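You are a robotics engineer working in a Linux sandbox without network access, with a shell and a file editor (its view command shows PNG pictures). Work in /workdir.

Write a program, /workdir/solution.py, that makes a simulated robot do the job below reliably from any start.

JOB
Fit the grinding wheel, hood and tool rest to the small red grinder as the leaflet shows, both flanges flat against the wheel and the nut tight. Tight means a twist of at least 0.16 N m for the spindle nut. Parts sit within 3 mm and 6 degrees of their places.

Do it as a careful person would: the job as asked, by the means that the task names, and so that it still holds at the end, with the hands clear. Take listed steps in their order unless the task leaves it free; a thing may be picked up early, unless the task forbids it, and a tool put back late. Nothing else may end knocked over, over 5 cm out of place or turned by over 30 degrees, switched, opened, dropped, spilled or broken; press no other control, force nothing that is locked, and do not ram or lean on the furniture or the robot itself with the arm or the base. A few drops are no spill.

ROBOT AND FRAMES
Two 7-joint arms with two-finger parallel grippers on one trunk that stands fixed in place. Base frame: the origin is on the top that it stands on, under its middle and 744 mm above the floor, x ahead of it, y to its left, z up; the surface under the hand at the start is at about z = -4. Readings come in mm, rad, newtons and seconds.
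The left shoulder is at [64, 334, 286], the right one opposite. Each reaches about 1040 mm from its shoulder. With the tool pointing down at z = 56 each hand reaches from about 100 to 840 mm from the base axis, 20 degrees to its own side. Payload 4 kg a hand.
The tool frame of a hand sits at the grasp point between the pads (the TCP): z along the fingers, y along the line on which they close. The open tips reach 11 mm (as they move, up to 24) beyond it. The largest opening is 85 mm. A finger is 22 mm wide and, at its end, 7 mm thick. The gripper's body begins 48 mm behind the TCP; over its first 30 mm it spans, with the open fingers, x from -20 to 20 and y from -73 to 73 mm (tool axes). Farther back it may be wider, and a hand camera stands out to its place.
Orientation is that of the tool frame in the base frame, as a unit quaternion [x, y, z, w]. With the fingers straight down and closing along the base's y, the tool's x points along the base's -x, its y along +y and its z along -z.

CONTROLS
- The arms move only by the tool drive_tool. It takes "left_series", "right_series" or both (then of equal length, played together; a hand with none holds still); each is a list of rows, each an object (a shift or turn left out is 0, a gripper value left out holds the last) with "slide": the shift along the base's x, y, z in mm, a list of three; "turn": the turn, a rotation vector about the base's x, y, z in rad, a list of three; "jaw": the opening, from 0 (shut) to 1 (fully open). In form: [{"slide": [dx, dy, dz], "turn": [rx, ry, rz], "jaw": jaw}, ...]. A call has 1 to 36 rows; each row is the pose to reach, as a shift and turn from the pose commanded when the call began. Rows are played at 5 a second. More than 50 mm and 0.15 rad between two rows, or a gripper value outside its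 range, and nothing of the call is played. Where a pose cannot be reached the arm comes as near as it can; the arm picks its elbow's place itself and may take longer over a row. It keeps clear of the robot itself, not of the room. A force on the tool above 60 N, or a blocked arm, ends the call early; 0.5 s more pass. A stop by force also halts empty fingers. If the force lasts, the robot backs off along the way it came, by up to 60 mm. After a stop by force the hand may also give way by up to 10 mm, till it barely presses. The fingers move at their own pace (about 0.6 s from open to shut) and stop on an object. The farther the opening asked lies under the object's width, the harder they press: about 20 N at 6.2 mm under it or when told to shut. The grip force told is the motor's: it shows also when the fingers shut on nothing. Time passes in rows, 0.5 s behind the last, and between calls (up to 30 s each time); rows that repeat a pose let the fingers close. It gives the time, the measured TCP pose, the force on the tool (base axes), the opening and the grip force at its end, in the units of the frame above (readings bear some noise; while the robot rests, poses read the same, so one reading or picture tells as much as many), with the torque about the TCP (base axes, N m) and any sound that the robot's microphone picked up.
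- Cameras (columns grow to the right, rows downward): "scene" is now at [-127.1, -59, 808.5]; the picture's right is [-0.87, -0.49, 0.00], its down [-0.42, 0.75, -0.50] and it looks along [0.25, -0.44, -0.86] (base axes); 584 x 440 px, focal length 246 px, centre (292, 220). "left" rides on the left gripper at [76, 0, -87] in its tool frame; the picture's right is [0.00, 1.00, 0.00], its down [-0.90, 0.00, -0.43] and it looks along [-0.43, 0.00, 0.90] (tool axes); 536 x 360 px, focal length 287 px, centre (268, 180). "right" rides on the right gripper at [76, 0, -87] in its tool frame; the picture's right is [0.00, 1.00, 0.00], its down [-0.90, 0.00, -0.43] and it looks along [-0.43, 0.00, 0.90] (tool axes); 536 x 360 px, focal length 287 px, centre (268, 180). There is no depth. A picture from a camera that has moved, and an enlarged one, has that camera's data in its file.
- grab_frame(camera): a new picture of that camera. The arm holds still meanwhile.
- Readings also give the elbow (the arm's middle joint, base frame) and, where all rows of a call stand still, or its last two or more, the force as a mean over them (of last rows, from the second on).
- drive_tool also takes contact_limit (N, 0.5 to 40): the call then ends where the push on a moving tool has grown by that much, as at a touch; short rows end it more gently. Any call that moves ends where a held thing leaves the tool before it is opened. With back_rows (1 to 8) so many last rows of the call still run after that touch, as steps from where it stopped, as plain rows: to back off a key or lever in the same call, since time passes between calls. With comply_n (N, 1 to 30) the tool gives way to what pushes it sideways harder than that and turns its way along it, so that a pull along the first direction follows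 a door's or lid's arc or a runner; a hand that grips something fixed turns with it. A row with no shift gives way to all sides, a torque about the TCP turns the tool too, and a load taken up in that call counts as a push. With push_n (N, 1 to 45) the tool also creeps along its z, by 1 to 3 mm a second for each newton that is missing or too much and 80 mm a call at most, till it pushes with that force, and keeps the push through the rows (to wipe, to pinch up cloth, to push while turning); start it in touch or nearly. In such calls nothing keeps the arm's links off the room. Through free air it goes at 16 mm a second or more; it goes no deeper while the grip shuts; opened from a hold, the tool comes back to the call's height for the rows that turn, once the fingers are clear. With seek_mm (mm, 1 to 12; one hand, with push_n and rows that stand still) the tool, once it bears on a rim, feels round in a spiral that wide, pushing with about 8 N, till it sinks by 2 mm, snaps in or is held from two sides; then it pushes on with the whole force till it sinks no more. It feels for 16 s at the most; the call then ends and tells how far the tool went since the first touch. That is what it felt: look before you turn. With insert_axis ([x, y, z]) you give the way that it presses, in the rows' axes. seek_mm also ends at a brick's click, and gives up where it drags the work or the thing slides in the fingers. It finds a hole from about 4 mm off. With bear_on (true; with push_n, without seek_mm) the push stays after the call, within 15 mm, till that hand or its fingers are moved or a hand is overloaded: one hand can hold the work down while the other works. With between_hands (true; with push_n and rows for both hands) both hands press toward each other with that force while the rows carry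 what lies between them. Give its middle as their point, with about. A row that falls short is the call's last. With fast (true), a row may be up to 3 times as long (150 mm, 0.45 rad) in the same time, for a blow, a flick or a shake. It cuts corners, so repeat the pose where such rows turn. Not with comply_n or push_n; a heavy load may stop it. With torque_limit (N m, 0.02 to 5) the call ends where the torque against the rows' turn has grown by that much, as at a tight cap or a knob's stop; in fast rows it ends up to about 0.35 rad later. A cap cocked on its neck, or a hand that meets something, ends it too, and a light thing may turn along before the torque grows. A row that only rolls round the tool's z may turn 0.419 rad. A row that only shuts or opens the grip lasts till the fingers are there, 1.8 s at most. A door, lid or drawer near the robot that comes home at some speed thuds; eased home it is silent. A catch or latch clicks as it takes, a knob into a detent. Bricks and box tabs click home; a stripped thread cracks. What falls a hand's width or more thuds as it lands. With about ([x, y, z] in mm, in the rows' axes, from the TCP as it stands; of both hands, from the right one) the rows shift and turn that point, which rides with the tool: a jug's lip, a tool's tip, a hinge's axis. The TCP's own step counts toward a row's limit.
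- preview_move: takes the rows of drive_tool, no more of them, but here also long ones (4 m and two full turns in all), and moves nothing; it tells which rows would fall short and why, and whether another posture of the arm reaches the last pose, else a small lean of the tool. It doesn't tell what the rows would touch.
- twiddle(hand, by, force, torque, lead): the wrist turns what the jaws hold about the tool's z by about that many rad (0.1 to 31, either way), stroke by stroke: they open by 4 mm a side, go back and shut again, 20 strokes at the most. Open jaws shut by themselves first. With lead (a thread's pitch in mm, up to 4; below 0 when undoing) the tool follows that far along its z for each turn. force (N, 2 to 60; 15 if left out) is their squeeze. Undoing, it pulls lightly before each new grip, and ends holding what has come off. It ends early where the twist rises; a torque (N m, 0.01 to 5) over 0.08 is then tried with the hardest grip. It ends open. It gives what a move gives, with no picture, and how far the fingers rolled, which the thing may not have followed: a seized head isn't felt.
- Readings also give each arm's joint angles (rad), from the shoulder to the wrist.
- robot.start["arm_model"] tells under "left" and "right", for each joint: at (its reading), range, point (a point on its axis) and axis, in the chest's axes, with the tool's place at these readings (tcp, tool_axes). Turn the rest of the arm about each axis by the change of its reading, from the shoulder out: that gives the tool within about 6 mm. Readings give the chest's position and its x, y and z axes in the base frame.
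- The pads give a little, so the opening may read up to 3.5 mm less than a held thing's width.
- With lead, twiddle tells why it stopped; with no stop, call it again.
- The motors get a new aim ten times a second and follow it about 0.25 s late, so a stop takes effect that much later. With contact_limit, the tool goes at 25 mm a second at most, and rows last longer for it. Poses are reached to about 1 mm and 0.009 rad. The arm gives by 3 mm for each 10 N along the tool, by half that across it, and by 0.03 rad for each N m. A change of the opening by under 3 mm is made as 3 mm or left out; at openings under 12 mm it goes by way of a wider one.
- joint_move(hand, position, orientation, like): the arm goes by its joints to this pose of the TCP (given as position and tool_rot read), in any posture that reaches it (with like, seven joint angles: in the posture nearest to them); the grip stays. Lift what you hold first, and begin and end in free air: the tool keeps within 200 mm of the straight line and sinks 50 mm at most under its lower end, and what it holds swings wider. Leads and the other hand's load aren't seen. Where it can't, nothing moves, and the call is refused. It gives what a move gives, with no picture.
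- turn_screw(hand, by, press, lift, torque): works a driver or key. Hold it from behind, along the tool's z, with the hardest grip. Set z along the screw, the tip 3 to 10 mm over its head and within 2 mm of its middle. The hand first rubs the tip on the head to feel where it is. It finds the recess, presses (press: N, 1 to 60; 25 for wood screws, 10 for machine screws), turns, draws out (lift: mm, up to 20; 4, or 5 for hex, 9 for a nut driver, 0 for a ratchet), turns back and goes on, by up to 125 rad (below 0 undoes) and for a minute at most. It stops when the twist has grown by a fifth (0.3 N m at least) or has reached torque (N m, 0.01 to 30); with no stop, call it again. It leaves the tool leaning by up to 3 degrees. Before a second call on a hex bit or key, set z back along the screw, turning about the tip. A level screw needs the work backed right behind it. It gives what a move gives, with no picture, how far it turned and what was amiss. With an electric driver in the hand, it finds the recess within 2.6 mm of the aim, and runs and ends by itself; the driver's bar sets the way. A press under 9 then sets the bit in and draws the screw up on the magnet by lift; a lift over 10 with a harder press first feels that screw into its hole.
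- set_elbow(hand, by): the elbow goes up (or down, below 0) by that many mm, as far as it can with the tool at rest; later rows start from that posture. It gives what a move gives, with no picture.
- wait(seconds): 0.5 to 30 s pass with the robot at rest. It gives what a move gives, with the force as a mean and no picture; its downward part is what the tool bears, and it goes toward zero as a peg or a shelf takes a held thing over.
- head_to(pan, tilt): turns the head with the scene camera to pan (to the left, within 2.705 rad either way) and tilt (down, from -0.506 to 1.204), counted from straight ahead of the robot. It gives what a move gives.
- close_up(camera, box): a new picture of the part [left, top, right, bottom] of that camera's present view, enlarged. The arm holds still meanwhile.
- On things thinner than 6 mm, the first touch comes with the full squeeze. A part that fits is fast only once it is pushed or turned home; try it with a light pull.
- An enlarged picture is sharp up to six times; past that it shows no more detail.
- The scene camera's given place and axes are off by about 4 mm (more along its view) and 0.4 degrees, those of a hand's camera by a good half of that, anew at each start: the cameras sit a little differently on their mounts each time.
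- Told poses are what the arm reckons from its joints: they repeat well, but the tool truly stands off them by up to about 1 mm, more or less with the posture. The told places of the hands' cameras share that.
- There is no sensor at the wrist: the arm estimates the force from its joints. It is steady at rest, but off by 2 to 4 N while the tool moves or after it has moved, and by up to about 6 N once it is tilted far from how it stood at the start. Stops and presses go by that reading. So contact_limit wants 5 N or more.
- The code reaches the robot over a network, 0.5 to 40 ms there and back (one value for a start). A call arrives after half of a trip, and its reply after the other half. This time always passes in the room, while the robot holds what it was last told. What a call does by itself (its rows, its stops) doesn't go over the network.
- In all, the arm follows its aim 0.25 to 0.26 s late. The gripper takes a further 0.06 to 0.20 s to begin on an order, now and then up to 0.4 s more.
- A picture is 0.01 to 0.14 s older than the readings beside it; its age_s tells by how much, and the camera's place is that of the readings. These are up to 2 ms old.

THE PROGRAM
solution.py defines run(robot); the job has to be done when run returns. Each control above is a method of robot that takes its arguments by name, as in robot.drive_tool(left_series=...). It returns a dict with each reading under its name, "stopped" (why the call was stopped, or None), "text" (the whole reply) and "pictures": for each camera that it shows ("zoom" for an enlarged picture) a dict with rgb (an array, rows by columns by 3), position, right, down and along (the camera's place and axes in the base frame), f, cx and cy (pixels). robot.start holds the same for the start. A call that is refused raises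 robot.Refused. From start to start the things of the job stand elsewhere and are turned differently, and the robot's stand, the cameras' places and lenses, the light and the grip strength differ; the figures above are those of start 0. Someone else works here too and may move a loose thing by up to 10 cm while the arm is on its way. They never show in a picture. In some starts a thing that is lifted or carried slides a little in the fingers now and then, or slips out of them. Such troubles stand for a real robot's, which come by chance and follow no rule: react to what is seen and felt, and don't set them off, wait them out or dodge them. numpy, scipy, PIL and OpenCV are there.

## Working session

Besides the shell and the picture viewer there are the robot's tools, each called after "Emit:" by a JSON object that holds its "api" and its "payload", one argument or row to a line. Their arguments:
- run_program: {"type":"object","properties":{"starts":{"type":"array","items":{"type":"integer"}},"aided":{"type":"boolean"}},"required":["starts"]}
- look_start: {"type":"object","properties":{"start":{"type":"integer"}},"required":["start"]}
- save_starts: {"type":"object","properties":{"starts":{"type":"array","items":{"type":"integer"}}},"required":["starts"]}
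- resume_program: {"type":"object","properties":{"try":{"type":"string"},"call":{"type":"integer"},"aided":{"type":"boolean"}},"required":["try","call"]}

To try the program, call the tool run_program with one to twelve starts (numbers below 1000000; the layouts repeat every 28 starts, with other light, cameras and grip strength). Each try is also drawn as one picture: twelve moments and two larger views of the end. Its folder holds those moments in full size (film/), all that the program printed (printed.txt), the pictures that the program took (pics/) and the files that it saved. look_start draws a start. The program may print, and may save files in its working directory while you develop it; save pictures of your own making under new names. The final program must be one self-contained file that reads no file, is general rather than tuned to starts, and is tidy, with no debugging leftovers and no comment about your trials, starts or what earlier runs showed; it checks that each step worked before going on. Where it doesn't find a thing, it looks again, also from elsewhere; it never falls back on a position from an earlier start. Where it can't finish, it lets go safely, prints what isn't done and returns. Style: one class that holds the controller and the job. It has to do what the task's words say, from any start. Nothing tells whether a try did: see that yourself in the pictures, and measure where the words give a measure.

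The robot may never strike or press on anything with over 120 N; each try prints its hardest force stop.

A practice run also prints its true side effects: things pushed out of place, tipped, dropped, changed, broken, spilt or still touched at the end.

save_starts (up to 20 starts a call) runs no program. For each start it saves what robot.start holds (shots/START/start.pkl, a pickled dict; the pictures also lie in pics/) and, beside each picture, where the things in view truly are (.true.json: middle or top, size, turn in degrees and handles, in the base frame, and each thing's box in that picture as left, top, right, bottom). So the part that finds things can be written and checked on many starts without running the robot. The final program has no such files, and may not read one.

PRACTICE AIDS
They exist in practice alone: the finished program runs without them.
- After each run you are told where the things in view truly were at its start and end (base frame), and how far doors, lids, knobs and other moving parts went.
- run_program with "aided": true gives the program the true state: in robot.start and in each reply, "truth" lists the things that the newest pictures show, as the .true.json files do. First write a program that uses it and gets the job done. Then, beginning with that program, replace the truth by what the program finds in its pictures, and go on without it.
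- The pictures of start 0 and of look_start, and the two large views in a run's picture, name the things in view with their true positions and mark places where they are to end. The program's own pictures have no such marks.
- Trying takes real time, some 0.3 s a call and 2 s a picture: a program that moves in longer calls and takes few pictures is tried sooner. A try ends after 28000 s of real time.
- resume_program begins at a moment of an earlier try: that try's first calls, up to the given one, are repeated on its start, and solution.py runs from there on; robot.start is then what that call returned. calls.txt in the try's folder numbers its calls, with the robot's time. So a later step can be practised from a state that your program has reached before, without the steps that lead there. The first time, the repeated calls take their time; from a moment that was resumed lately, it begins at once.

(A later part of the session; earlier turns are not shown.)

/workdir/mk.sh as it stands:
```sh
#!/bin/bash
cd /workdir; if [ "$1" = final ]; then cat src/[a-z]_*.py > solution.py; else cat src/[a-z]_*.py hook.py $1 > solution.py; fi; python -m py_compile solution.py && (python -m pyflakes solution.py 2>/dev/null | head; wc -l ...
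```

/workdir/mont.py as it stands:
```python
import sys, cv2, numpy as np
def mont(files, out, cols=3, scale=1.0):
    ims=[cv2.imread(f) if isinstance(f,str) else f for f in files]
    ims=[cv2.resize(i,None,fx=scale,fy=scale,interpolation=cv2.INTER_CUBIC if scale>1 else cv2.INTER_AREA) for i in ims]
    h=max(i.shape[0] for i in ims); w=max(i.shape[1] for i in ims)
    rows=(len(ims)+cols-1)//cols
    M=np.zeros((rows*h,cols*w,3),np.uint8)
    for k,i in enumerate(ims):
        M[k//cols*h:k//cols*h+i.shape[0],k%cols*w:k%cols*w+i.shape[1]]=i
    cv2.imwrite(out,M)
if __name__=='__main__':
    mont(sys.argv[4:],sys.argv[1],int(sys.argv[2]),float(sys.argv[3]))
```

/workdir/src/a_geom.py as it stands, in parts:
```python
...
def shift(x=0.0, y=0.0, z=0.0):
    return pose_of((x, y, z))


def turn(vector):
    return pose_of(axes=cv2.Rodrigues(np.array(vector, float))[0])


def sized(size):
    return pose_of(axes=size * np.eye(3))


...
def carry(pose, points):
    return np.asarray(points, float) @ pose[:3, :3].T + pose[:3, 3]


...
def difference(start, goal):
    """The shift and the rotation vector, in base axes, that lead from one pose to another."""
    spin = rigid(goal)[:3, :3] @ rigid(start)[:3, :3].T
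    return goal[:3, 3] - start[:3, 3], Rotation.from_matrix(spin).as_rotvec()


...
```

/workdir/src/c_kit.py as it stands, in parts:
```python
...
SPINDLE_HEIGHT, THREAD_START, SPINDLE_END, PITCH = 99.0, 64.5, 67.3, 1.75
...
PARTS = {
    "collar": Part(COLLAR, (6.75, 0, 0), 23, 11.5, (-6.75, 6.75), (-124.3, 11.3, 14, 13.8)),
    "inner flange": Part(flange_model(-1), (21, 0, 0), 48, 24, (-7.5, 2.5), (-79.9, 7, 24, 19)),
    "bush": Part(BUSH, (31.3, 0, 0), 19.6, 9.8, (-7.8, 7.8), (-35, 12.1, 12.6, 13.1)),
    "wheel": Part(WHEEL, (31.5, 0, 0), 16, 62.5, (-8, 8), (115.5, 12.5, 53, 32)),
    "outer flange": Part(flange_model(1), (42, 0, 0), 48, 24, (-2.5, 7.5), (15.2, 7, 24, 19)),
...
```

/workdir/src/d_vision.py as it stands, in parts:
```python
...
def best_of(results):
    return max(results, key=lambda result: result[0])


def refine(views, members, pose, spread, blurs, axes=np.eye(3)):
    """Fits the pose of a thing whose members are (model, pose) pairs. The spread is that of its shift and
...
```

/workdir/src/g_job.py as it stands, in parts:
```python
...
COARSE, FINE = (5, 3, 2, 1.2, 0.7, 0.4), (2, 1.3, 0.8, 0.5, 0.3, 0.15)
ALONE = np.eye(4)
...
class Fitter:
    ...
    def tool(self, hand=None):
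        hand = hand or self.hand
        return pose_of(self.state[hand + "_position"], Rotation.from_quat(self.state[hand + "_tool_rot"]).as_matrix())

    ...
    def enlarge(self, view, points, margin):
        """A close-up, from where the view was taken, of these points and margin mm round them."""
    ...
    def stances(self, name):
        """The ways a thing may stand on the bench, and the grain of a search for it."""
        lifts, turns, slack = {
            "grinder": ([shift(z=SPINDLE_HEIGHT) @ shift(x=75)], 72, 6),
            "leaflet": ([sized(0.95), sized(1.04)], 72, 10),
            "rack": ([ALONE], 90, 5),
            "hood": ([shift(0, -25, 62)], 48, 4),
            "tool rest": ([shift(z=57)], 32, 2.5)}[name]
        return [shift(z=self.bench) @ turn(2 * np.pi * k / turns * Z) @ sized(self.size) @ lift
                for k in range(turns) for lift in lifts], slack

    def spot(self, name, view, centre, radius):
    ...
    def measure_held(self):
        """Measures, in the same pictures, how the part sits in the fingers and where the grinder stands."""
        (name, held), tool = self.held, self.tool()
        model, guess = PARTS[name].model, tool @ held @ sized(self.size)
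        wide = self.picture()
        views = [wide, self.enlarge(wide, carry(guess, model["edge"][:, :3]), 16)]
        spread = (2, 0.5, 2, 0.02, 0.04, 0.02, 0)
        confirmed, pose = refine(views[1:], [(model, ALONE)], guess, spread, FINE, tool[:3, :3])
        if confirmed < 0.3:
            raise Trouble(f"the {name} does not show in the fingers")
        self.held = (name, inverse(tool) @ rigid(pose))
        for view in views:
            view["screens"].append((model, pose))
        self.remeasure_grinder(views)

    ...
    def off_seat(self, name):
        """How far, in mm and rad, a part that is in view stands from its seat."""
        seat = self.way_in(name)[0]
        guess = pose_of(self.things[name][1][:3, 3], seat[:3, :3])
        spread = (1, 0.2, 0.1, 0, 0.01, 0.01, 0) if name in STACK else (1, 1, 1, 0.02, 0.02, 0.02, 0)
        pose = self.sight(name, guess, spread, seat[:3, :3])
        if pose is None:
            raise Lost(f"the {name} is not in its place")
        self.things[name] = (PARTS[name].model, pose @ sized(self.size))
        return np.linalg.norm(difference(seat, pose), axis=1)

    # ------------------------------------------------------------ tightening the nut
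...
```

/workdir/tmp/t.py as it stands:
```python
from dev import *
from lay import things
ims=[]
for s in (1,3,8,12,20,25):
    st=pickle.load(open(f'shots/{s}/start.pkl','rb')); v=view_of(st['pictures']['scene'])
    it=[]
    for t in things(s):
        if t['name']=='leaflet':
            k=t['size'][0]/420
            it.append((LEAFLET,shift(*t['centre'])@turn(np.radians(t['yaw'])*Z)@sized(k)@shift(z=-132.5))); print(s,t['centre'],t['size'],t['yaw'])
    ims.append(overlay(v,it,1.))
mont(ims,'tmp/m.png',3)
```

View /workdir/tmp/m.png

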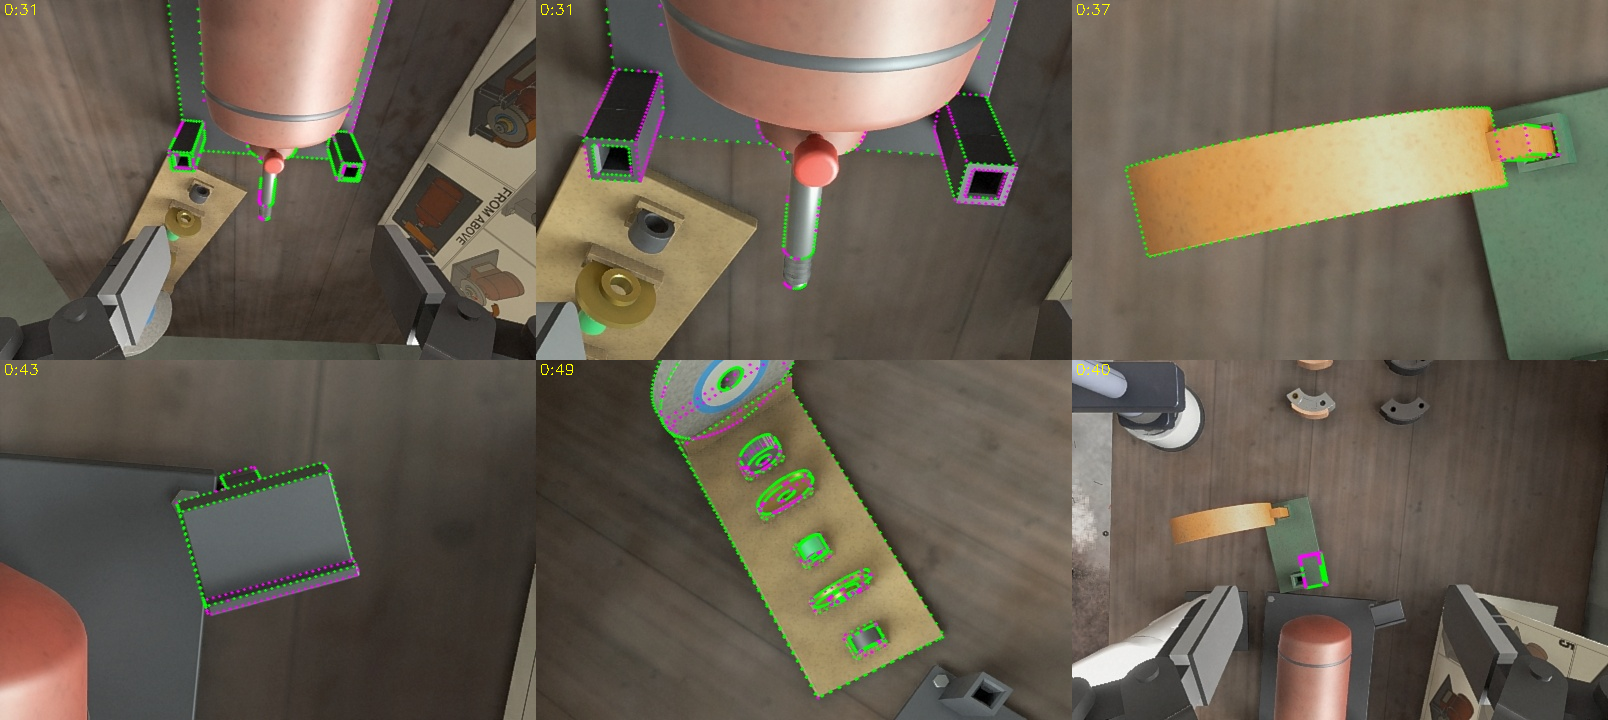

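```bash
cd /workdir && cp tmp/t.py t.py && python t.py
```

```text
3 [567.0, 207.0, 135.0] [442.0, 203.0, 279.0] -91.0
8 [520.0, 21.0, 121.0] [409.0, 188.0, 258.0] -87.0
12 [498.0, 151.0, 130.0] [411.0, 188.0, 259.0] -93.0
```

View /workdir/tmp/m.png

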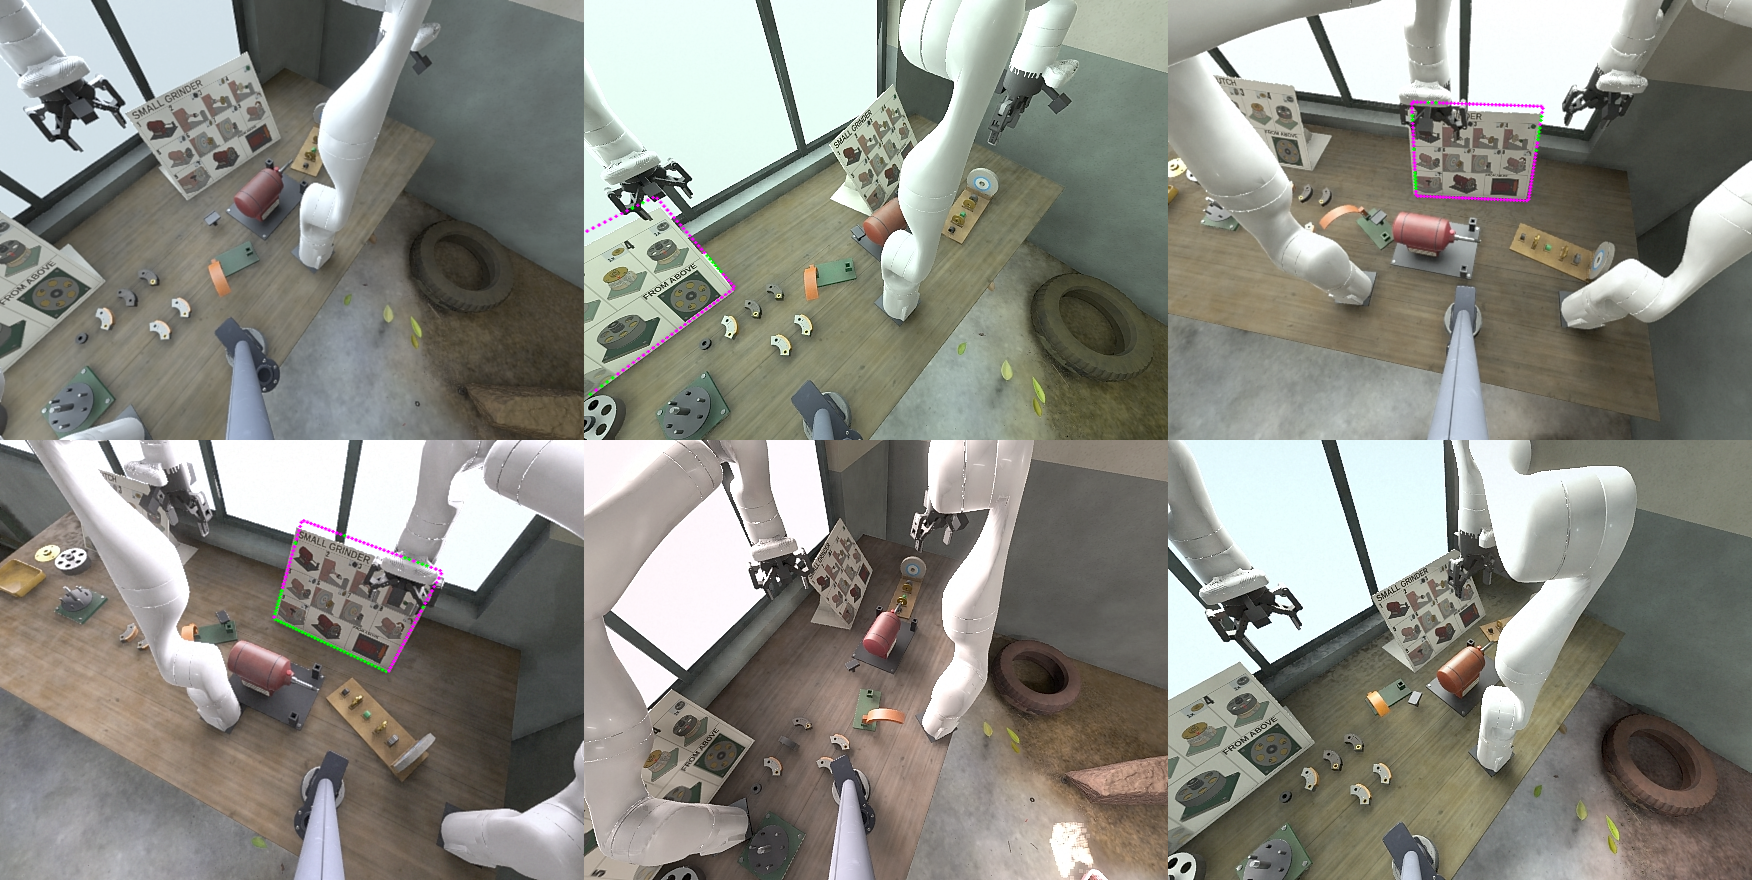

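```bash
cd /workdir && python - <<'E'
import re
p='src/g_job.py'; s=open(p).read()
s=s.replace('''        lifts, turns, slack = {
            "grinder": ([shift(z=SPINDLE_HEIGHT) @ shift(x=75)], 72, 6),
            "leaflet": ([sized(0.95), sized(1.04)], 72, 10),
            "rack": ([ALONE], 90, 5),
            "hood": ([shift(0, -25, 62)], 48, 4),
            "tool rest": ([shift(z=57)], 32, 2.5)}[name]
        return [shift(z=self.bench) @ turn(2 * np.pi * k / turns * Z) @ sized(self.size) @ lift
                for k in range(turns) for lift in lifts], slack
''','''        lifts, degrees, slack = {
            "grinder": ([shift(z=SPINDLE_HEIGHT) @ shift(x=75)], range(0, 360, 5), 6),
            "leaflet": ([sized(0.94), ALONE, sized(1.06)], range(-135, -44, 3), 8),
            "rack": ([ALONE], range(0, 360, 4), 5),
            "hood": ([shift(0, -25, 62)], range(0, 360, 8), 4),
            "tool rest": ([shift(z=57)], range(0, 360, 10), 2.5)}[name]
        return [shift(z=self.bench) @ turn(np.radians(angle) * Z) @ sized(self.size) @ lift
                for angle in degrees for lift in lifts], slack
''')
s=s.replace('''        views = [wide, self.enlarge(wide, carry(guess, model["edge"][:, :3]), 16)]
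        spread = (2, 0.5, 2, 0.02, 0.04, 0.02, 0)
        confirmed, pose = refine(views[1:], [(model, ALONE)], guess, spread, FINE, tool[:3, :3])
''','''        views = [wide, self.enlarge(wide, carry(guess, model["edge"][:, :3]), 20)]
        spread = (2, 0.5, 2, 0.02, 0.05, 0.02, 0)
        confirmed, pose = best_of(refine(views[1:], [(model, ALONE)], shift(z=-slip) @ guess, spread, FINE, tool[:3, :3])
                                  for slip in range(0, 28, 4))
''')
s=s.replace('''        return np.linalg.norm(difference(seat, pose), axis=1)
''','''        middle = shift(*self.size * PARTS[name].model["edge"][:, :3].mean(0))
        return np.linalg.norm(difference(seat @ middle, pose @ middle), axis=1)
''')
open(p,'w').write(s)
E
./mk.sh
```

```text
1301 solution.py
```

Emit:
{"api": "run_program", "payload": {
  "starts": [0,1,2,3,4,5],
  "aided": true
}}

```text
start 0: the program ran to its end; ended at 234 s after 198 calls; force stops 0; side effects: none; picture: runs/020_start0/film.png
truly, at the start (base frame, mm): wheel flange middle [112.0, -633.0, 28.0], turned 147.0 degrees; grinding wheel middle [9.0, -794.0, 66.0], turned -33.0 degrees; wheel flange middle [60.0, -714.0, 28.0], turned -33.0 degrees; tool rest middle [340.0, -305.0, 24.0], turned 15.0 degrees; wheel hood middle [125.0, -164.0, 65.0], turned -79.0 degrees; spindle nut middle [38.0, -749.0, 21.0], turned -33.0 degrees; leaflet middle [504.0, -497.0, 126.0], turned -100.0 degrees; burnt clutch shoe middle [369.0, 4.0, 6.0], turned -88.0 degrees; burnt clutch shoe middle [375.0, 79.0, 6.0], turned -95.0 degrees; relined clutch shoe middle [382.0, 152.0, 5.0], turned -108.0 degrees; relined clutch shoe middle [224.0, 15.0, 5.0], turned -99.0 degrees; relined clutch shoe middle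 [230.0, 89.0, 5.0], turned -90.0 degrees; knurled nut middle [397.0, 223.0, 2.0], turned -95.0 degrees
truly, at the end (base frame, mm): wheel flange middle [220.0, -511.0, 92.0], turned 175.0 degrees; grinding wheel middle [219.0, -524.0, 92.0], turned -5.0 degrees; wheel flange middle [218.0, -536.0, 92.0], turned -5.0 degrees; tool rest middle [340.0, -305.0, 24.0], turned 15.0 degrees; wheel hood middle [125.0, -164.0, 65.0], turned -79.0 degrees; spindle nut middle [38.0, -749.0, 22.0], turned -33.0 degrees; leaflet middle [504.0, -497.0, 126.0], turned -100.0 degrees; wheel rack middle [69.0, -700.0, 11.0], turned -123.0 degrees
no hand can bring the outer flange to its place
no hand can bring the outer flange to its place
no hand can bring the outer flange to its place
line 1218, in run
    Fitter(robot).work()
    ~~~~~~~~~~~~~~~~~~^^
  File "solution.py", line 1213, in work
    self.fit_part(name)
    ~~~~~~~~~~~~~^^^^^^
  File "solution.py", line 1208, in fit_part
    raise Trouble(f"the {name} is not fitted")
<run_path>.Trouble: the outer flange is not fitted

start 1: the program ran to its end; ended at 225 s after 190 calls; force stops 0; side effects: none; picture: runs/020_start1/film.png
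truly, at the start (base frame, mm): spacer collar middle [314.0, -565.0, 18.0], turned 21.0 degrees; wheel flange middle [328.0, -602.0, 30.0], turned -159.0 degrees; reducing bush middle [344.0, -644.0, 16.0], turned 21.0 degrees; grinding wheel middle [395.0, -776.0, 66.0], turned 21.0 degrees; wheel flange middle [362.0, -690.0, 30.0], turned 21.0 degrees; tool rest middle [365.0, -175.0, 26.0], turned 89.0 degrees; wheel hood middle [181.0, -70.0, 66.0], turned -107.0 degrees; spindle nut middle [376.0, -728.0, 23.0], turned 21.0 degrees; wheel rack middle [356.0, -675.0, 13.0], turned -69.0 degrees; burnt clutch shoe middle [359.0, 77.0, 9.0], turned -76.0 degrees
truly, at the end (base frame, mm): wheel flange middle [318.0, -455.0, 92.0], turned -173.0 degrees; grinding wheel middle [319.0, -467.0, 91.0], turned 7.0 degrees; wheel flange middle [321.0, -481.0, 92.0], turned 6.0 degrees; tool rest middle [365.0, -175.0, 26.0], turned 89.0 degrees; wheel hood middle [181.0, -70.0, 66.0], turned -107.0 degrees; spindle nut middle [376.0, -728.0, 23.0], turned 21.0 degrees; wheel rack middle [356.0, -675.0, 13.0], turned -69.0 degrees; leaflet middle [603.0, -391.0, 138.0], turned -92.0 degrees
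no hand can bring the outer flange to its place
no hand can bring the outer flange to its place
no hand can bring the outer flange to its place
line 1218, in run
    Fitter(robot).work()
    ~~~~~~~~~~~~~~~~~~^^
  File "solution.py", line 1213, in work
    self.fit_part(name)
    ~~~~~~~~~~~~~^^^^^^
  File "solution.py", line 1208, in fit_part
    raise Trouble(f"the {name} is not fitted")
<run_path>.Trouble: the outer flange is not fitted

start 2: the program ran to its end; ended at 274 s after 232 calls; force stops 0; side effects: none; picture: runs/020_start2/film.png
truly, at the start (base frame, mm): spacer collar middle [265.0, -326.0, 18.0], turned 51.0 degrees; wheel flange middle [298.0, -352.0, 31.0], turned -129.0 degrees; reducing bush middle [334.0, -381.0, 17.0], turned 51.0 degrees; grinding wheel middle [449.0, -472.0, 68.0], turned 51.0 degrees; wheel flange middle [374.0, -413.0, 31.0], turned 51.0 degrees; tool rest middle [255.0, 76.0, 27.0], turned 19.0 degrees; wheel hood middle [8.0, 138.0, 68.0], turned -46.0 degrees; spindle nut middle [407.0, -439.0, 24.0], turned 51.0 degrees; leaflet middle [512.0, -132.0, 126.0], turned -55.0 degrees; wheel rack middle [361.0, -402.0, 13.0], turned -39.0 degrees
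truly, at the end (base frame, mm): spacer collar middle [245.0, -189.0, 95.0], turned 45.0 degrees; wheel flange middle [253.0, -197.0, 95.0], turned -135.0 degrees; reducing bush middle [262.0, -206.0, 95.0], turned 45.0 degrees; grinding wheel middle [262.0, -206.0, 95.0], turned 45.0 degrees; wheel flange middle [271.0, -215.0, 95.0], turned 45.0 degrees; tool rest middle [255.0, 76.0, 27.0], turned 19.0 degrees; spindle nut middle [286.0, -230.0, 96.0], turned 45.0 degrees; leaflet middle [521.0, -124.0, 126.0], turned -56.0 degrees; wheel rack middle [361.0, -402.0, 13.0], turned -39.0 degrees; peg holder middle [89.0, 141.0, 14.0], turned -46.0 degrees
stopped in row 9 (right hand): the arm was blocked (forearm on something outside); the commanded pose is now the measured one

    ~~~~~~~~~^^^^^^^^^^^^^^^^^^^^^^^^^^^^^^^^^^^^^^^^^^^^^^^^^^^^^^^^^^^^^^^^^^^^^^^^^^^^^^^^^^^^^^^^^^^^^^
  File "solution.py", line 713, in play
    raise Trouble(stopped)
<run_path>.Trouble: stopped in row 2 (right hand): the held thing left the tool; the commanded pose is now the measured one

start 3: the program ran to its end; ended at 250 s after 207 calls; force stops 0; side effects: wf wheel is still touched; picture: runs/020_start3/film.png
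truly, at the start (base frame, mm): spacer collar middle [90.0, -660.0, 16.0], turned 6.0 degrees; wheel flange middle [95.0, -701.0, 28.0], turned -174.0 degrees; reducing bush middle [100.0, -747.0, 15.0], turned 6.0 degrees; grinding wheel middle [116.0, -892.0, 66.0], turned 6.0 degrees; wheel flange middle [105.0, -797.0, 28.0], turned 6.0 degrees; tool rest middle [308.0, -410.0, 32.0], turned -10.0 degrees; wheel hood middle [263.0, -185.0, 65.0], turned -124.0 degrees; spindle nut middle [110.0, -839.0, 21.0], turned 6.0 degrees; leaflet middle [567.0, 207.0, 135.0], turned -91.0 degrees; burnt clutch shoe middle [362.0, -24.0, 6.0], turned -91.0 degrees; burnt clutch shoe middle [360.0, -99.0, 6.0], turned -84.0 degrees; relined clutch shoe middle [365.0, 50.0, 5.0], turned -104.0 degrees; knurled nut middle [376.0, 121.0, 2.0], turned -91.0 degrees; wheel rack middle [103.0, -781.0, 11.0], turned -84.0 degrees
truly, at the end (base frame, mm): spacer collar middle [242.0, -610.0, 93.0], turned -1.0 degrees; wheel flange middle [242.0, -622.0, 93.0], turned 179.0 degrees; reducing bush middle [242.0, -634.0, 93.0], turned -1.0 degrees; grinding wheel middle [238.0, -689.0, 94.0], turned -1.0 degrees; wheel flange middle [105.0, -797.0, 28.0], turned 6.0 degrees; tool rest middle [308.0, -410.0, 32.0], turned -10.0 degrees; wheel hood middle [263.0, -185.0, 65.0], turned -124.0 degrees; spindle nut middle [110.0, -839.0, 22.0], turned 6.0 degrees; wheel rack middle [103.0, -780.0, 11.0], turned -84.0 degrees; leaflet middle [491.0, -712.0, 135.0], turned -76.0 degrees
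the wheel does not go to its seat
ll)
    ~~~~~~~~~~~^^^^^^^^^^^^^^^^^^^^^^^^^^^^
  File "solution.py", line 1265, in g
    try: r = f(self, *a, **k)
             ~^^^^^^^^^^^^^^^
  File "solution.py", line 1128, in insert
    raise Trouble(f"the {name} does not go to its seat")
<run_path>.Trouble: the wheel does not go to its seat

start 4: the program ran to its end; ended at 192 s after 157 calls; force stops 0; side effects: none; picture: runs/020_start4/film.png
truly, at the start (base frame, mm): spacer collar middle [168.0, 2.0, 22.0], turned 28.0 degrees; wheel flange middle [189.0, -37.0, 34.0], turned -152.0 degrees; reducing bush middle [212.0, -80.0, 20.0], turned 28.0 degrees; grinding wheel middle [284.0, -215.0, 74.0], turned 28.0 degrees; wheel flange middle [237.0, -127.0, 34.0], turned 28.0 degrees; tool rest middle [310.0, 497.0, 30.0], turned -51.0 degrees; wheel hood middle [359.0, 450.0, 74.0], turned -89.0 degrees; spindle nut middle [258.0, -165.0, 27.0], turned 28.0 degrees; leaflet middle [527.0, 67.0, 142.0], turned -81.0 degrees; peg holder middle [423.0, 394.0, 17.0], turned -89.0 degrees; burnt clutch shoe middle [385.0, 661.0, 10.0], turned -82.0 degrees; wheel rack middle [229.0, -111.0, 16.0], turned -62.0 degrees; relined clutch shoe middle [240.0, 657.0, 10.0], turned -93.0 degrees
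truly, at the end (base frame, mm): spacer collar middle [288.0, 141.0, 102.0], turned 1.0 degrees; wheel flange middle [288.0, 129.0, 102.0], turned -179.0 degrees; reducing bush middle [288.0, 116.0, 102.0], turned 1.0 degrees; grinding wheel middle [256.0, -164.0, 55.0], turned 29.0 degrees; wheel flange middle [236.0, -125.0, 35.0], turned 28.0 degrees; wheel hood middle [359.0, 450.0, 74.0], turned -89.0 degrees; spindle nut middle [257.0, -166.0, 28.0], turned 28.0 degrees; wheel rack middle [229.0, -111.0, 16.0], turned -62.0 degrees; leaflet middle [527.0, 67.0, 142.0], turned -81.0 degrees
stopped in row 3 (left hand): the held thing left the tool; the commanded pose is now the measured one
)
    ~~~~~~~~~^^^^^^^^^^^^^^^^^^^^^^^^^^^^^^^^^^^^^^^^^^^^^^^^^^^^^^^^^^^^^^^^^^^^^^^^^^^^^^^^^^^^^^^^^^^^^^
  File "solution.py", line 713, in play
    raise Trouble(stopped)
<run_path>.Trouble: stopped in row 3 (left hand): the held thing left the tool; the commanded pose is now the measured one

start 5: the program ran to its end; ended at 146 s after 127 calls; force stops 0; side effects: wf bush is still touched; picture: runs/020_start5/film.png
truly, at the start (base frame, mm): spacer collar middle [111.0, -740.0, 17.0], turned 13.0 degrees; wheel flange middle [121.0, -780.0, 29.0], turned -167.0 degrees; reducing bush middle [131.0, -825.0, 15.0], turned 13.0 degrees; grinding wheel middle [164.0, -966.0, 66.0], turned 13.0 degrees; wheel flange middle [143.0, -874.0, 29.0], turned 13.0 degrees; tool rest middle [227.0, -299.0, 25.0], turned -89.0 degrees; wheel hood middle [358.0, -194.0, 66.0], turned -81.0 degrees; spindle nut middle [152.0, -914.0, 22.0], turned 13.0 degrees; burnt clutch shoe middle [375.0, -69.0, 6.0], turned -80.0 degrees; burnt clutch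 shoe middle [371.0, 6.0, 6.0], turned -87.0 degrees; peg holder middle [424.0, -238.0, 13.0], turned -81.0 degrees; relined clutch shoe middle [368.0, 79.0, 6.0], turned -100.0 degrees; leaflet middle [557.0, 252.0, 122.0], turned -87.0 degrees; knurled nut middle [373.0, 151.0, 3.0], turned -87.0 degrees; relined clutch shoe middle [231.0, -79.0, 6.0], turned -91.0 degrees; relined clutch shoe middle [226.0, -4.0, 6.0], turned -82.0 degrees
truly, at the end (base frame, mm): wheel flange middle [299.0, -600.0, 93.0], turned -177.0 degrees; reducing bush middle [303.0, -666.0, 136.0], turned 3.0 degrees; grinding wheel middle [164.0, -966.0, 67.0], turned 13.0 degrees; wheel flange middle [143.0, -874.0, 29.0], turned 13.0 degrees; tool rest middle [227.0, -299.0, 25.0], turned -89.0 degrees; wheel hood middle [358.0, -194.0, 66.0], turned -81.0 degrees; leaflet middle [498.0, -657.0, 122.0], turned -108.0 degrees; wheel rack middle [139.0, -858.0, 12.0], turned -77.0 degrees
the bush does not show in the fingers
e_held()
    ~~~~~~~~~~~~~~~~~^^
  File "solution.py", line 1265, in g
    try: r = f(self, *a, **k)
             ~^^^^^^^^^^^^^^^
  File "solution.py", line 1093, in measure_held
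    raise Trouble(f"the {name} does not show in the fingers")
<run_path>.Trouble: the bush does not show in the fingers
```

```bash
cd /workdir && cat > lg.sh <<'E'
#!/bin/bash
# lg.sh RUN START FROMCALL TOCALL [exclude-regex]
awk -v a=$3 -v b=$4 '$1+0>=a && $1+0<=b' runs/$(printf %03d $1)_start$2/log.txt | grep -Ev "${5:-  fit|  text|search}" | sed 's/  */ /g; s/k1.000//' | cut -c1-${W:-170}
E
chmod +x lg.sh; for s in 0 1 2 3 4 5; do echo == $s; grep -E "OFF|leaflet|!!" runs/020_start$s/log.txt | grep -v "  fit" | sed 's/  */ /g' | cut -c1-130| uniq; done; ./lg.sh 20 0 160 198
```

```text
== 0
 90 102 OFF collar 0.9 0.019 [ 0. -0.2 -0.8]
 114 133 OFF inner flange 0.3 0.002 [-0.1 0.1 0.2]
 138 160 OFF bush 0.4 0.003 [-0. -0.1 -0.3]
 171 200 OFF wheel 0.4 0.003 [-0.3 -0.3 -0.1]
 195 230 OFF outer flange 3.8 3.140 [ 0.3 0.1 -0.4]
 195 230 !! plan no hand can bring the outer flange to its place
 195 230 !! take no hand can bring the outer flange to its place
 196 232 !! plan no hand can bring the outer flange to its place
 196 232 !! take no hand can bring the outer flange to its place
 197 233 !! plan no hand can bring the outer flange to its place
 197 233 !! take no hand can bring the outer flange to its place
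== 1
 24 25 note leaflet 4 [513.1 442.4 -4. ] y-82.7 t0.0 k0.985 
 24 25 note leaflet 5 [ 612.3 -369. -4. ] y-91.8 t0.0 k0.988 
 89 106 OFF collar 0.5 0.026 [ 0.5 0.2 -0.1]
 113 135 OFF inner flange 0.9 0.001 [0.7 0.4 0.1]
 137 163 OFF bush 1.2 0.003 [1. 0.4 0.4]
 163 193 OFF wheel 0.9 0.004 [ 0.7 -0.5 0.3]
 187 221 OFF outer flange 3.9 0.008 [3.9 0.1 0. ]
 187 221 !! plan no hand can bring the outer flange to its place
 187 221 !! take no hand can bring the outer flange to its place
 188 223 !! plan no hand can bring the outer flange to its place
 188 223 !! take no hand can bring the outer flange to its place
 189 224 !! plan no hand can bring the outer flange to its place
 189 224 !! take no hand can bring the outer flange to its place
== 2
 88 107 OFF collar 0.4 0.007 [-0.1 0.1 -0.3]
 112 136 OFF inner flange 0.7 0.004 [0.7 0.1 0.2]
 136 163 OFF bush 0.8 0.005 [0.8 0.1 0.2]
 170 204 OFF wheel 0.6 0.002 [ 0.4 0.3 -0.5]
 194 232 OFF outer flange 1.6 0.009 [ 1.5 0.1 -0.3]
 231 273 !! tighten stopped in row 9 (right hand): the arm was blocked (forearm on something outside); the commanded pose is now t
 232 274 !! move stopped in row 2 (right hand): the held thing left the tool; the commanded pose is now the measured one
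== 3
 22 23 note leaflet 4 [547.8 185.6 -4. ] y-91.2 t0.0 k0.975 ERR [-19.2 -21.4 -9.8] true [567.0, 207.0, 135.0] yaw -91.0 tilt 0
 22 23 note leaflet 5 [ 963.7 -270. -4. ] y-91.4 t0.0 k0.942 ERR [ 396.7 -477. -14.2] true [567.0, 207.0, 135.0] yaw -91.0 tilt 0
 88 104 OFF collar 1.7 0.006 [ 1.4 -0.3 -0.9]
 112 133 OFF inner flange 1.6 0.002 [1.4 0.3 0.8]
 136 160 OFF bush 1.3 0.002 [1. 0. 0.7]
 207 250 !! insert the wheel does not go to its seat
== 4
 24 26 note leaflet 4 [523.5 87.6 -4. ] y-81.0 t0.0 k0.995 ERR [ -3.5 20.6 -14.2] true [527.0, 67.0, 142.0] yaw -81.0 tilt 0
 24 26 !! call joint_move was refused: it found no way there; nothing moved
 24 26 !! by_joints joint_move was refused: it found no way there; nothing moved
 97 119 OFF collar 0.6 0.016 [ 0.3 0.5 -0.2]
 121 149 OFF inner flange 2.2 0.006 [2.2 0.3 0.1]
 145 180 OFF bush 0.6 0.004 [0.6 0.1 0.3]
 156 192 !! move stopped in row 3 (left hand): the held thing left the tool; the commanded pose is now the measured one
 156 192 !! travel stopped in row 3 (left hand): the held thing left the tool; the commanded pose is now the measured one
 156 192 !! insert stopped in row 3 (left hand): the held thing left the tool; the commanded pose is now the measured one
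== 5
 88 98 OFF collar 0.6 0.002 [ 0.6 -0.2 -0.2]
 112 129 OFF inner flange 1.5 0.006 [ 1.4 -0.1 0.7]
 127 146 !! measure_held the bush does not show in the fingers
 127 146 !! insert the bush does not show in the fingers
 160 187 held wheel [-1.3 -0.5 53.4] ERR [ 0.4 0. -0.4] true [212.0, -579.0, 95.0] yaw -5.0 tilt 90 G [ 221.7 -493.1 92.8] y-94.9 t0.0 k0.965
 161 188 push 12.1 lag [-0.1 -0.3 0.9] F [-1.1 -0.3 -3.3] w 15.6
 162 189 push 39.3 lag [-0.3 0.2 0. ] F [-1.4 -1.1 -3.8] w 15.6
 163 190 push 35.3 lag [ 0.1 -0.1 -0.3] F [-0.3 -0.3 -4.3] w 15.6
 164 193 push 12.1 lag [-0.1 -0.4 0.4] F [-0.6 0. -3.9] w 15.6
 165 194 push 8.1 lag [-0. -0.4 -0.1] F [-1.1 -0.5 -3.7] w 15.6
 166 196 push -3.0 lag [2.5 0. 0. ] F [ 4.3 1. -3.9] w 15.6
 171 200 sight wheel [ 218.8 -523.1 92.7] y-94.8 t0.2  ERR [-0.2 0.9 1.7] true [219.0, -524.0, 91.0] yaw -5.0 tilt 90
 171 200 OFF wheel 0.4 0.003 [-0.3 -0.3 -0.1]
 171 200 PLAN outer flange right cost 1.01 grasp [11.7 0. 13.1] [ 1. 0. -0.2] pick tilt 0.00 roll 0.0
 174 207 travel right [ 40.4 -742.9 169.3] tilt 0.20 [-1.1 0.7 -0.9 1.7 0.6 1.3 -0.1] plan [-1.7 0.5 0. 1.7 0.1 1.1 0.4]
 175 207 sight outer flange [ 60.7 -712.2 28.8] y-122.8 t0.0  ERR [-0.6 -0.2 0.8] true [60.0, -714.0, 28.0] yaw -33.0 tilt 90
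 177 209 sight outer flange [ 60.5 -712.3 28.6] y-122.9 t0.0  ERR [-0.8 -0.3 0.6] true [60.0, -714.0, 28.0] yaw -33.0 tilt 90
 184 219 travel right [ 213.7 -586.2 106.5] tilt 0.20 [-0.6 0.5 -0.8 2.1 0.6 0.9 -0.1] plan [-1.1 0.4 0. 2.1 0.1 0.8 0.4]
 186 219 held outer flange [-9.5 -0.2 16.1] ERR [-0.3 -0. 0.4] true [214.0, -576.0, 92.0] yaw -5.0 tilt 90 G [ 221.5 -493.1 92.9] y-94.9 t0.0 k0.965
 187 221 push 99 lag [ 0.3 -0.7 0.5] F [-0.1 1.3 -1.1] w 46.4
 188 222 push 23.8 lag [ 1. -0.4 -0. ] F [ 1.7 1.9 -0.6] w 46.4
 189 223 push 19.8 lag [-0.2 -0.3 -0.2] F [-0.1 1.1 -1. ] w 46.4
 190 226 push -3.0 lag [ 3.1 0.2 -0.4] F [ 4.4 0.5 -1.6] w 46.4
 195 230 sight outer flange [ 218.1 -533.7 92.5] y85.2 t0.1  ERR [0.3 4.7 0.5] true [218.0, -536.0, 92.0] yaw -5.0 tilt 90
 195 230 OFF outer flange 3.8 3.140 [ 0.3 0.1 -0.4]
 195 230 !! plan no hand can bring the outer flange to its place
 195 230 !! take no hand can bring the outer flange to its place
 196 232 !! plan no hand can bring the outer flange to its place
 196 232 !! take no hand can bring the outer flange to its place
 197 233 !! plan no hand can bring the outer flange to its place
 197 233 !! take no hand can bring the outer flange to its place
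 198 234 Traceback (most recent call last):
 198 234 cpu 23
```

```bash
cd /workdir && ./lg.sh 20 1 176 187; ./lg.sh 20 2 205 232 "  fit|search"; ./lg.sh 20 3 137 166; ./lg.sh 20 4 146 157; ./lg.sh 20 5 113 127 "  text"
```

```text
 176 210 travel right [ 327.3 -531.4 106.9] tilt 0.40 [-1.2 0.6 0.5 1.9 -0. 1. 0.7] plan [-0.9 0.6 -0. 1.9 0.3 1. 0.4]
 178 210 held outer flange [-7.8 -0.2 19.5] ERR [ 0.7 0.9 -0.1] true [325.0, -520.0, 92.0] yaw 7.0 tilt 90 G [ 315.8 -436. 92.2] y-83.2 t0.0 k0.945
 179 211 push 99 lag [-0.4 -0.5 0.5] F [2.1 2.4 0.6] w 45.2
 180 213 push 23.3 lag [-0.7 -0.5 0. ] F [ 1.9 -0.6 1.4] w 45.2
 181 214 push 19.3 lag [ 0.2 -0.7 0.3] F [1. 1.7 0.1] w 45.2
 182 217 push -3.0 lag [ 5.5 -0. 0.5] F [11.6 1. -0.2] w 45.2
 187 221 sight outer flange [ 321.1 -479.3 92.3] y-83.4 t0.4  ERR [ 0.4 -0.6 0.3] true [321.0, -481.0, 92.0] yaw 6.0 tilt 90
 187 221 OFF outer flange 3.9 0.008 [3.9 0.1 0. ]
 187 221 !! plan no hand can bring the outer flange to its place
 187 221 !! take no hand can bring the outer flange to its place
 207 248 travel right [ 301.8 -245. 112.1] tilt 0.00 [-0.2 0.3 0.7 2.4 -0.4 0.6 1.5] plan [ 0.3 0.2 -0. 2.4 0. 0.5 1.1]
 209 248 held nut [-0.1 -0.6 15.7] ERR [ 0.7 -0.5 1.6] true [301.0, -244.0, 95.0] yaw 45.0 tilt 90 G [ 240.7 -184.2 96.6] y-44.7 t0.0 k0.976
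 210 249 push 99 lag [ 0.2 -0.4 -0.5] F [-0. -3. 1.4] w 33.1
 211 250 push 14.4 lag [-0.2 -0.1 -0.4] F [ 2. -1.8 0.2] w 33.1
 212 251 push 10.4 lag [0.8 0.1 0.2] F [ 2.3 -1.1 -0.6] w 33.1
 213 252 push 5.3 lag [5.7 0.1 0.2] F [15.8 -2.1 -1.4] w 33.1
 214 254 push 5.3 lag [ 0.6 -0.8 -0.6] F [-1.3 -2.7 0.6] w 33.1
 216 254 held nut [-0.2 -0.5 15.4] ERR [ 0.5 -0.6 1.3] true [301.0, -245.0, 95.0] yaw 45.0 tilt 90 G [ 240.7 -184.4 96.4] y-44.7 t0.0 k0.976
 217 255 push 5.3 lag [-0.1 -0.4 -0.2] F [ 0.5 -1.5 0.2] w 33.1
 218 256 push 14.4 lag [ 0. -0.5 0.3] F [-0. -2.4 1.1] w 33.1
 219 257 push 10.4 lag [ 0.4 -0.1 0.4] F [0.5 0.2 0.6] w 32.9
 220 258 push 5.3 lag [ 5.5 -0.1 0.4] F [14.4 -1.5 -1.4] w 32.9
 221 260 push 5.3 lag [5.2 0.5 0. ] F [10.2 -1.2 -0.7] w 32.9
 227 267 travel right [ 290.2 -233.4 155.6] tilt 0.20 [-0.4 0.3 0.7 2.2 0. 0.8 1. ] plan [0.2 0.2 0. 2.3 0.2 0.8 0.8]
 231 273 text drive_tool ['the right forearm leant on something, up to 40 N', 'stops so far: 1', 'stopped in row 9 (right hand): the arm was blocked (forearm on something
 231 273 !! tighten stopped in row 9 (right hand): the arm was blocked (forearm on something outside); the commanded pose is now the measured one
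 232 274 text drive_tool ['stops so far: 1', 'stopped in row 2 (right hand): the held thing left the tool; the commanded pose is now the measured one']
 232 274 !! move stopped in row 2 (right hand): the held thing left the tool; the commanded pose is now the measured one
 232 274 Traceback (most recent call last):
 232 274 cpu 24
 139 165 travel right [ 118.5 -890.7 249. ] tilt 0.00 [-1.3 0.7 -0.3 1.1 0.2 1.4 1.4] plan [-1.5 0.7 0. 1.1 0. 1.4 1.6]
 140 165 sight wheel [ 114.8 -891.7 65.8] y-83.8 t0.0  ERR [-1.2 0.3 -0.2] true [116.0, -892.0, 66.0] yaw 6.0 tilt 90
 142 166 sight wheel [ 115. -891.4 65.7] y-83.6 t0.0  ERR [-1. 0.6 -0.3] true [116.0, -892.0, 66.0] yaw 6.0 tilt 90
 149 177 travel right [ 240.4 -690.4 145.7] tilt 0.00 [-0.9 0.4 -0.2 1.9 0.1 0.8 1.9] plan [-1.1 0.4 -0. 1.9 0. 0.8 2.1]
 151 177 held wheel [-2.1 -0.4 55.1] ERR [ 0.8 0.3 -2.3] true [241.0, -691.0, 93.0] yaw -2.0 tilt 90 G [ 241.9 -603.1 92.7] y-91.5 t0.0 k0.970
 152 178 push 99 lag [-0.2 -0.5 -0.4] F [-0.1 -0. -4.5] w 15.7
 153 179 push 39.5 lag [-0.3 -0.4 -0.3] F [-0.4 1.5 -4. ] w 15.7
 154 180 push 35.5 lag [-0.4 -0.2 0.2] F [-1.1 1.5 -5.1] w 15.7
 155 183 push 12.1 lag [ 2.2 0.3 -0.4] F [ 3.3 1.9 -5.9] w 15.7
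 156 184 push 8.1 lag [ 4.4 0.6 -0.5] F [ 8.4 4.6 -10.3] w 15.7
 157 187 push 8.1 lag [ 0.4 -0.4 -0.2] F [-0.6 1.3 -4.9] w 15.7
 159 187 held wheel [-1.1 -0.9 57.5] ERR [ 0.3 -0.1 -4.8] true [238.0, -691.0, 95.0] yaw -1.0 tilt 90 G [ 241.9 -603.1 92.8] y-91.5 t0.0 k0.970
 160 188 push 8.1 lag [ 0.1 -0.3 -0.1] F [ 0.6 -0.4 -5. ] w 15.7
 161 190 push 39.5 lag [ 0.5 -0.1 0. ] F [ 0.7 1.6 -6.5] w 15.7
 162 191 push 35.5 lag [-0.3 -0.7 -0.3] F [ 1. 1.7 -6.9] w 15.7
 163 194 push 12.1 lag [ 3.2 -0.1 -0.1] F [ 5.9 0.7 -6.6] w 15.7
 164 196 push 12.1 lag [-0.3 -0.2 -0.2] F [-0.3 1.8 -4.7] w 15.7
 166 196 held wheel [-2.3 -0.3 55.7] ERR [ 1.5 -0.2 -2.6] true [239.0, -689.0, 97.0] yaw -1.0 tilt 91 G [ 241.9 -603.2 92.7] y-91.6 t0.0 k0.970
 148 184 travel left [ 284.4 -215.6 260. ] tilt 0.00 [-0.8 1. -1.2 0.9 0.9 1.7 1. ] plan [-1.2 0.7 0. 1. 0. 1.5 1.5]
 149 184 sight wheel [ 284. -215.5 75.2] y-61.8 t0.0  ERR [ 0. -0.5 1.2] true [284.0, -215.0, 74.0] yaw 28.0 tilt 90
 151 185 sight wheel [ 283.3 -215.7 75.1] y-61.8 t0.0  ERR [-0.7 -0.7 1.1] true [284.0, -215.0, 74.0] yaw 28.0 tilt 90
 156 192 !! move stopped in row 3 (left hand): the held thing left the tool; the commanded pose is now the measured one
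 156 192 !! travel stopped in row 3 (left hand): the held thing left the tool; the commanded pose is now the measured one
 156 192 !! insert stopped in row 3 (left hand): the held thing left the tool; the commanded pose is now the measured one
 156 192 Traceback (most recent call last):
 156 192 cpu 21
 115 135 travel right [ 134.4 -832.4 166.9] tilt 0.00 [-1.9 0.7 0.8 1.5 -0.5 1.1 0.3] plan [-1.4 0.6 0. 1.5 0. 1. -0.1]
 116 135 fit 69 sight_bush share 0.76 168 [ 131.3 -825.1 16. ] y-77.0 t0.0 k0.965 f1433 [ -1.1 -1.4 -18.1 0. 0. -0.4 -0. ]
 116 135 sight bush [ 131.3 -825.1 16. ] y-77.0 t0.0  ERR [ 0.3 -0.1 0. ] true [131.0, -825.0, 16.0] yaw 13.0 tilt 90
 118 136 fit 70 sight_bush share 0.82 166 [ 131.2 -824.7 16.1] y-77.0 t0.0 k0.965 f1313 [-0. 0.4 70.8 0. 0. -0.2 0. ]
 118 136 sight bush [ 131.2 -824.7 16.1] y-77.0 t0.0  ERR [0.2 0.3 0.1] true [131.0, -825.0, 16.0] yaw 13.0 tilt 90
 125 146 travel right [ 303. -676.4 113.7] tilt 0.00 [-1.4 0.6 0.7 1.9 -0.5 0.8 1. ] plan [-1. 0.5 -0. 1.9 0. 0.8 0.6]
 127 146 fit 71 measure_held_bush share 0.17 126 [ 300.2 -663.3 87.5] y-87.4 t4.2 k0.965 f812 [ -4.2 2.9 5.6 -0.4 -74.9 11.9 -0. ]
 127 146 fit 72 measure_held_bush share 0.17 120 [ 303.1 -674.2 93.4] y-86.8 t3.0 k0.965 f812 [ 6.8 0.5 -4.3 0. 51.3 0.8 0. ]
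 127 146 fit 73 measure_held_bush share 0.17 128 [ 304.9 -670.5 86.5] y-86.9 t3.4 k0.965 f812 [ 3.2 -1.4 -1.4 -0. -61.2 2. 0. ]
 127 146 fit 74 measure_held_bush share 0.14 148 [ 305. -666.7 80.1] y-87.3 t1.6 k0.965 f812 [ -0.6 -1.7 0.9 -0.3 -29.6 10. -0. ]
 127 146 fit 75 measure_held_bush share 0.19 159 [ 302.7 -670.3 74.5] y-86.5 t10.6 k0.965 f812 [ 2.8 0.8 2.6 -0.4 183.2 -5.7 -0. ]
 127 146 fit 76 measure_held_bush share 0.18 153 [ 304.2 -669.3 69.9] y-86.7 t1.1 k0.965 f812 [ 2. -0.7 3.2 -0. 17.6 -1.6 -0. ]
 127 146 fit 77 measure_held_bush share 0.18 175 [ 303.9 -666.7 64.9] y-87.8 t1.0 k0.965 f812 [-0.7 -0.7 4.2 0.2 16.6 17.1 -0. ]
 127 146 !! measure_held the bush does not show in the fingers
 127 146 !! insert the bush does not show in the fingers
 127 146 Traceback (most recent call last):
 127 146 cpu 19
```

```bash
cd /workdir && ls runs/020_start5/pics | tail -4; ls runs/020_start3 | grep held_wheel | head -8 | tr '\n' ' '; python - <<'E'
import cv2,numpy as np
from mont import mont
ims=[]
for s in (2,4,5):
    im=cv2.imread(f'runs/020_start{s}/film.png')[600:]
    ims+= [im[:,50:590],im[:,660:1260]]
mont([cv2.resize(i,(540,380)) for i in ims],'tmp/m.png',2)
E
```

```text
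147_right.json
147_right.png
148_zoom.json
148_zoom.png
o082_measure_held_wheel.jpg o083_measure_held_wheel.jpg o084_measure_held_wheel.jpg o085_measure_held_wheel.jpg o086_measure_held_wheel.jpg o087_measure_held_wheel.jpg o088_measure_held_wheel.jpg o090_measure_held_wheel.jpg 
```

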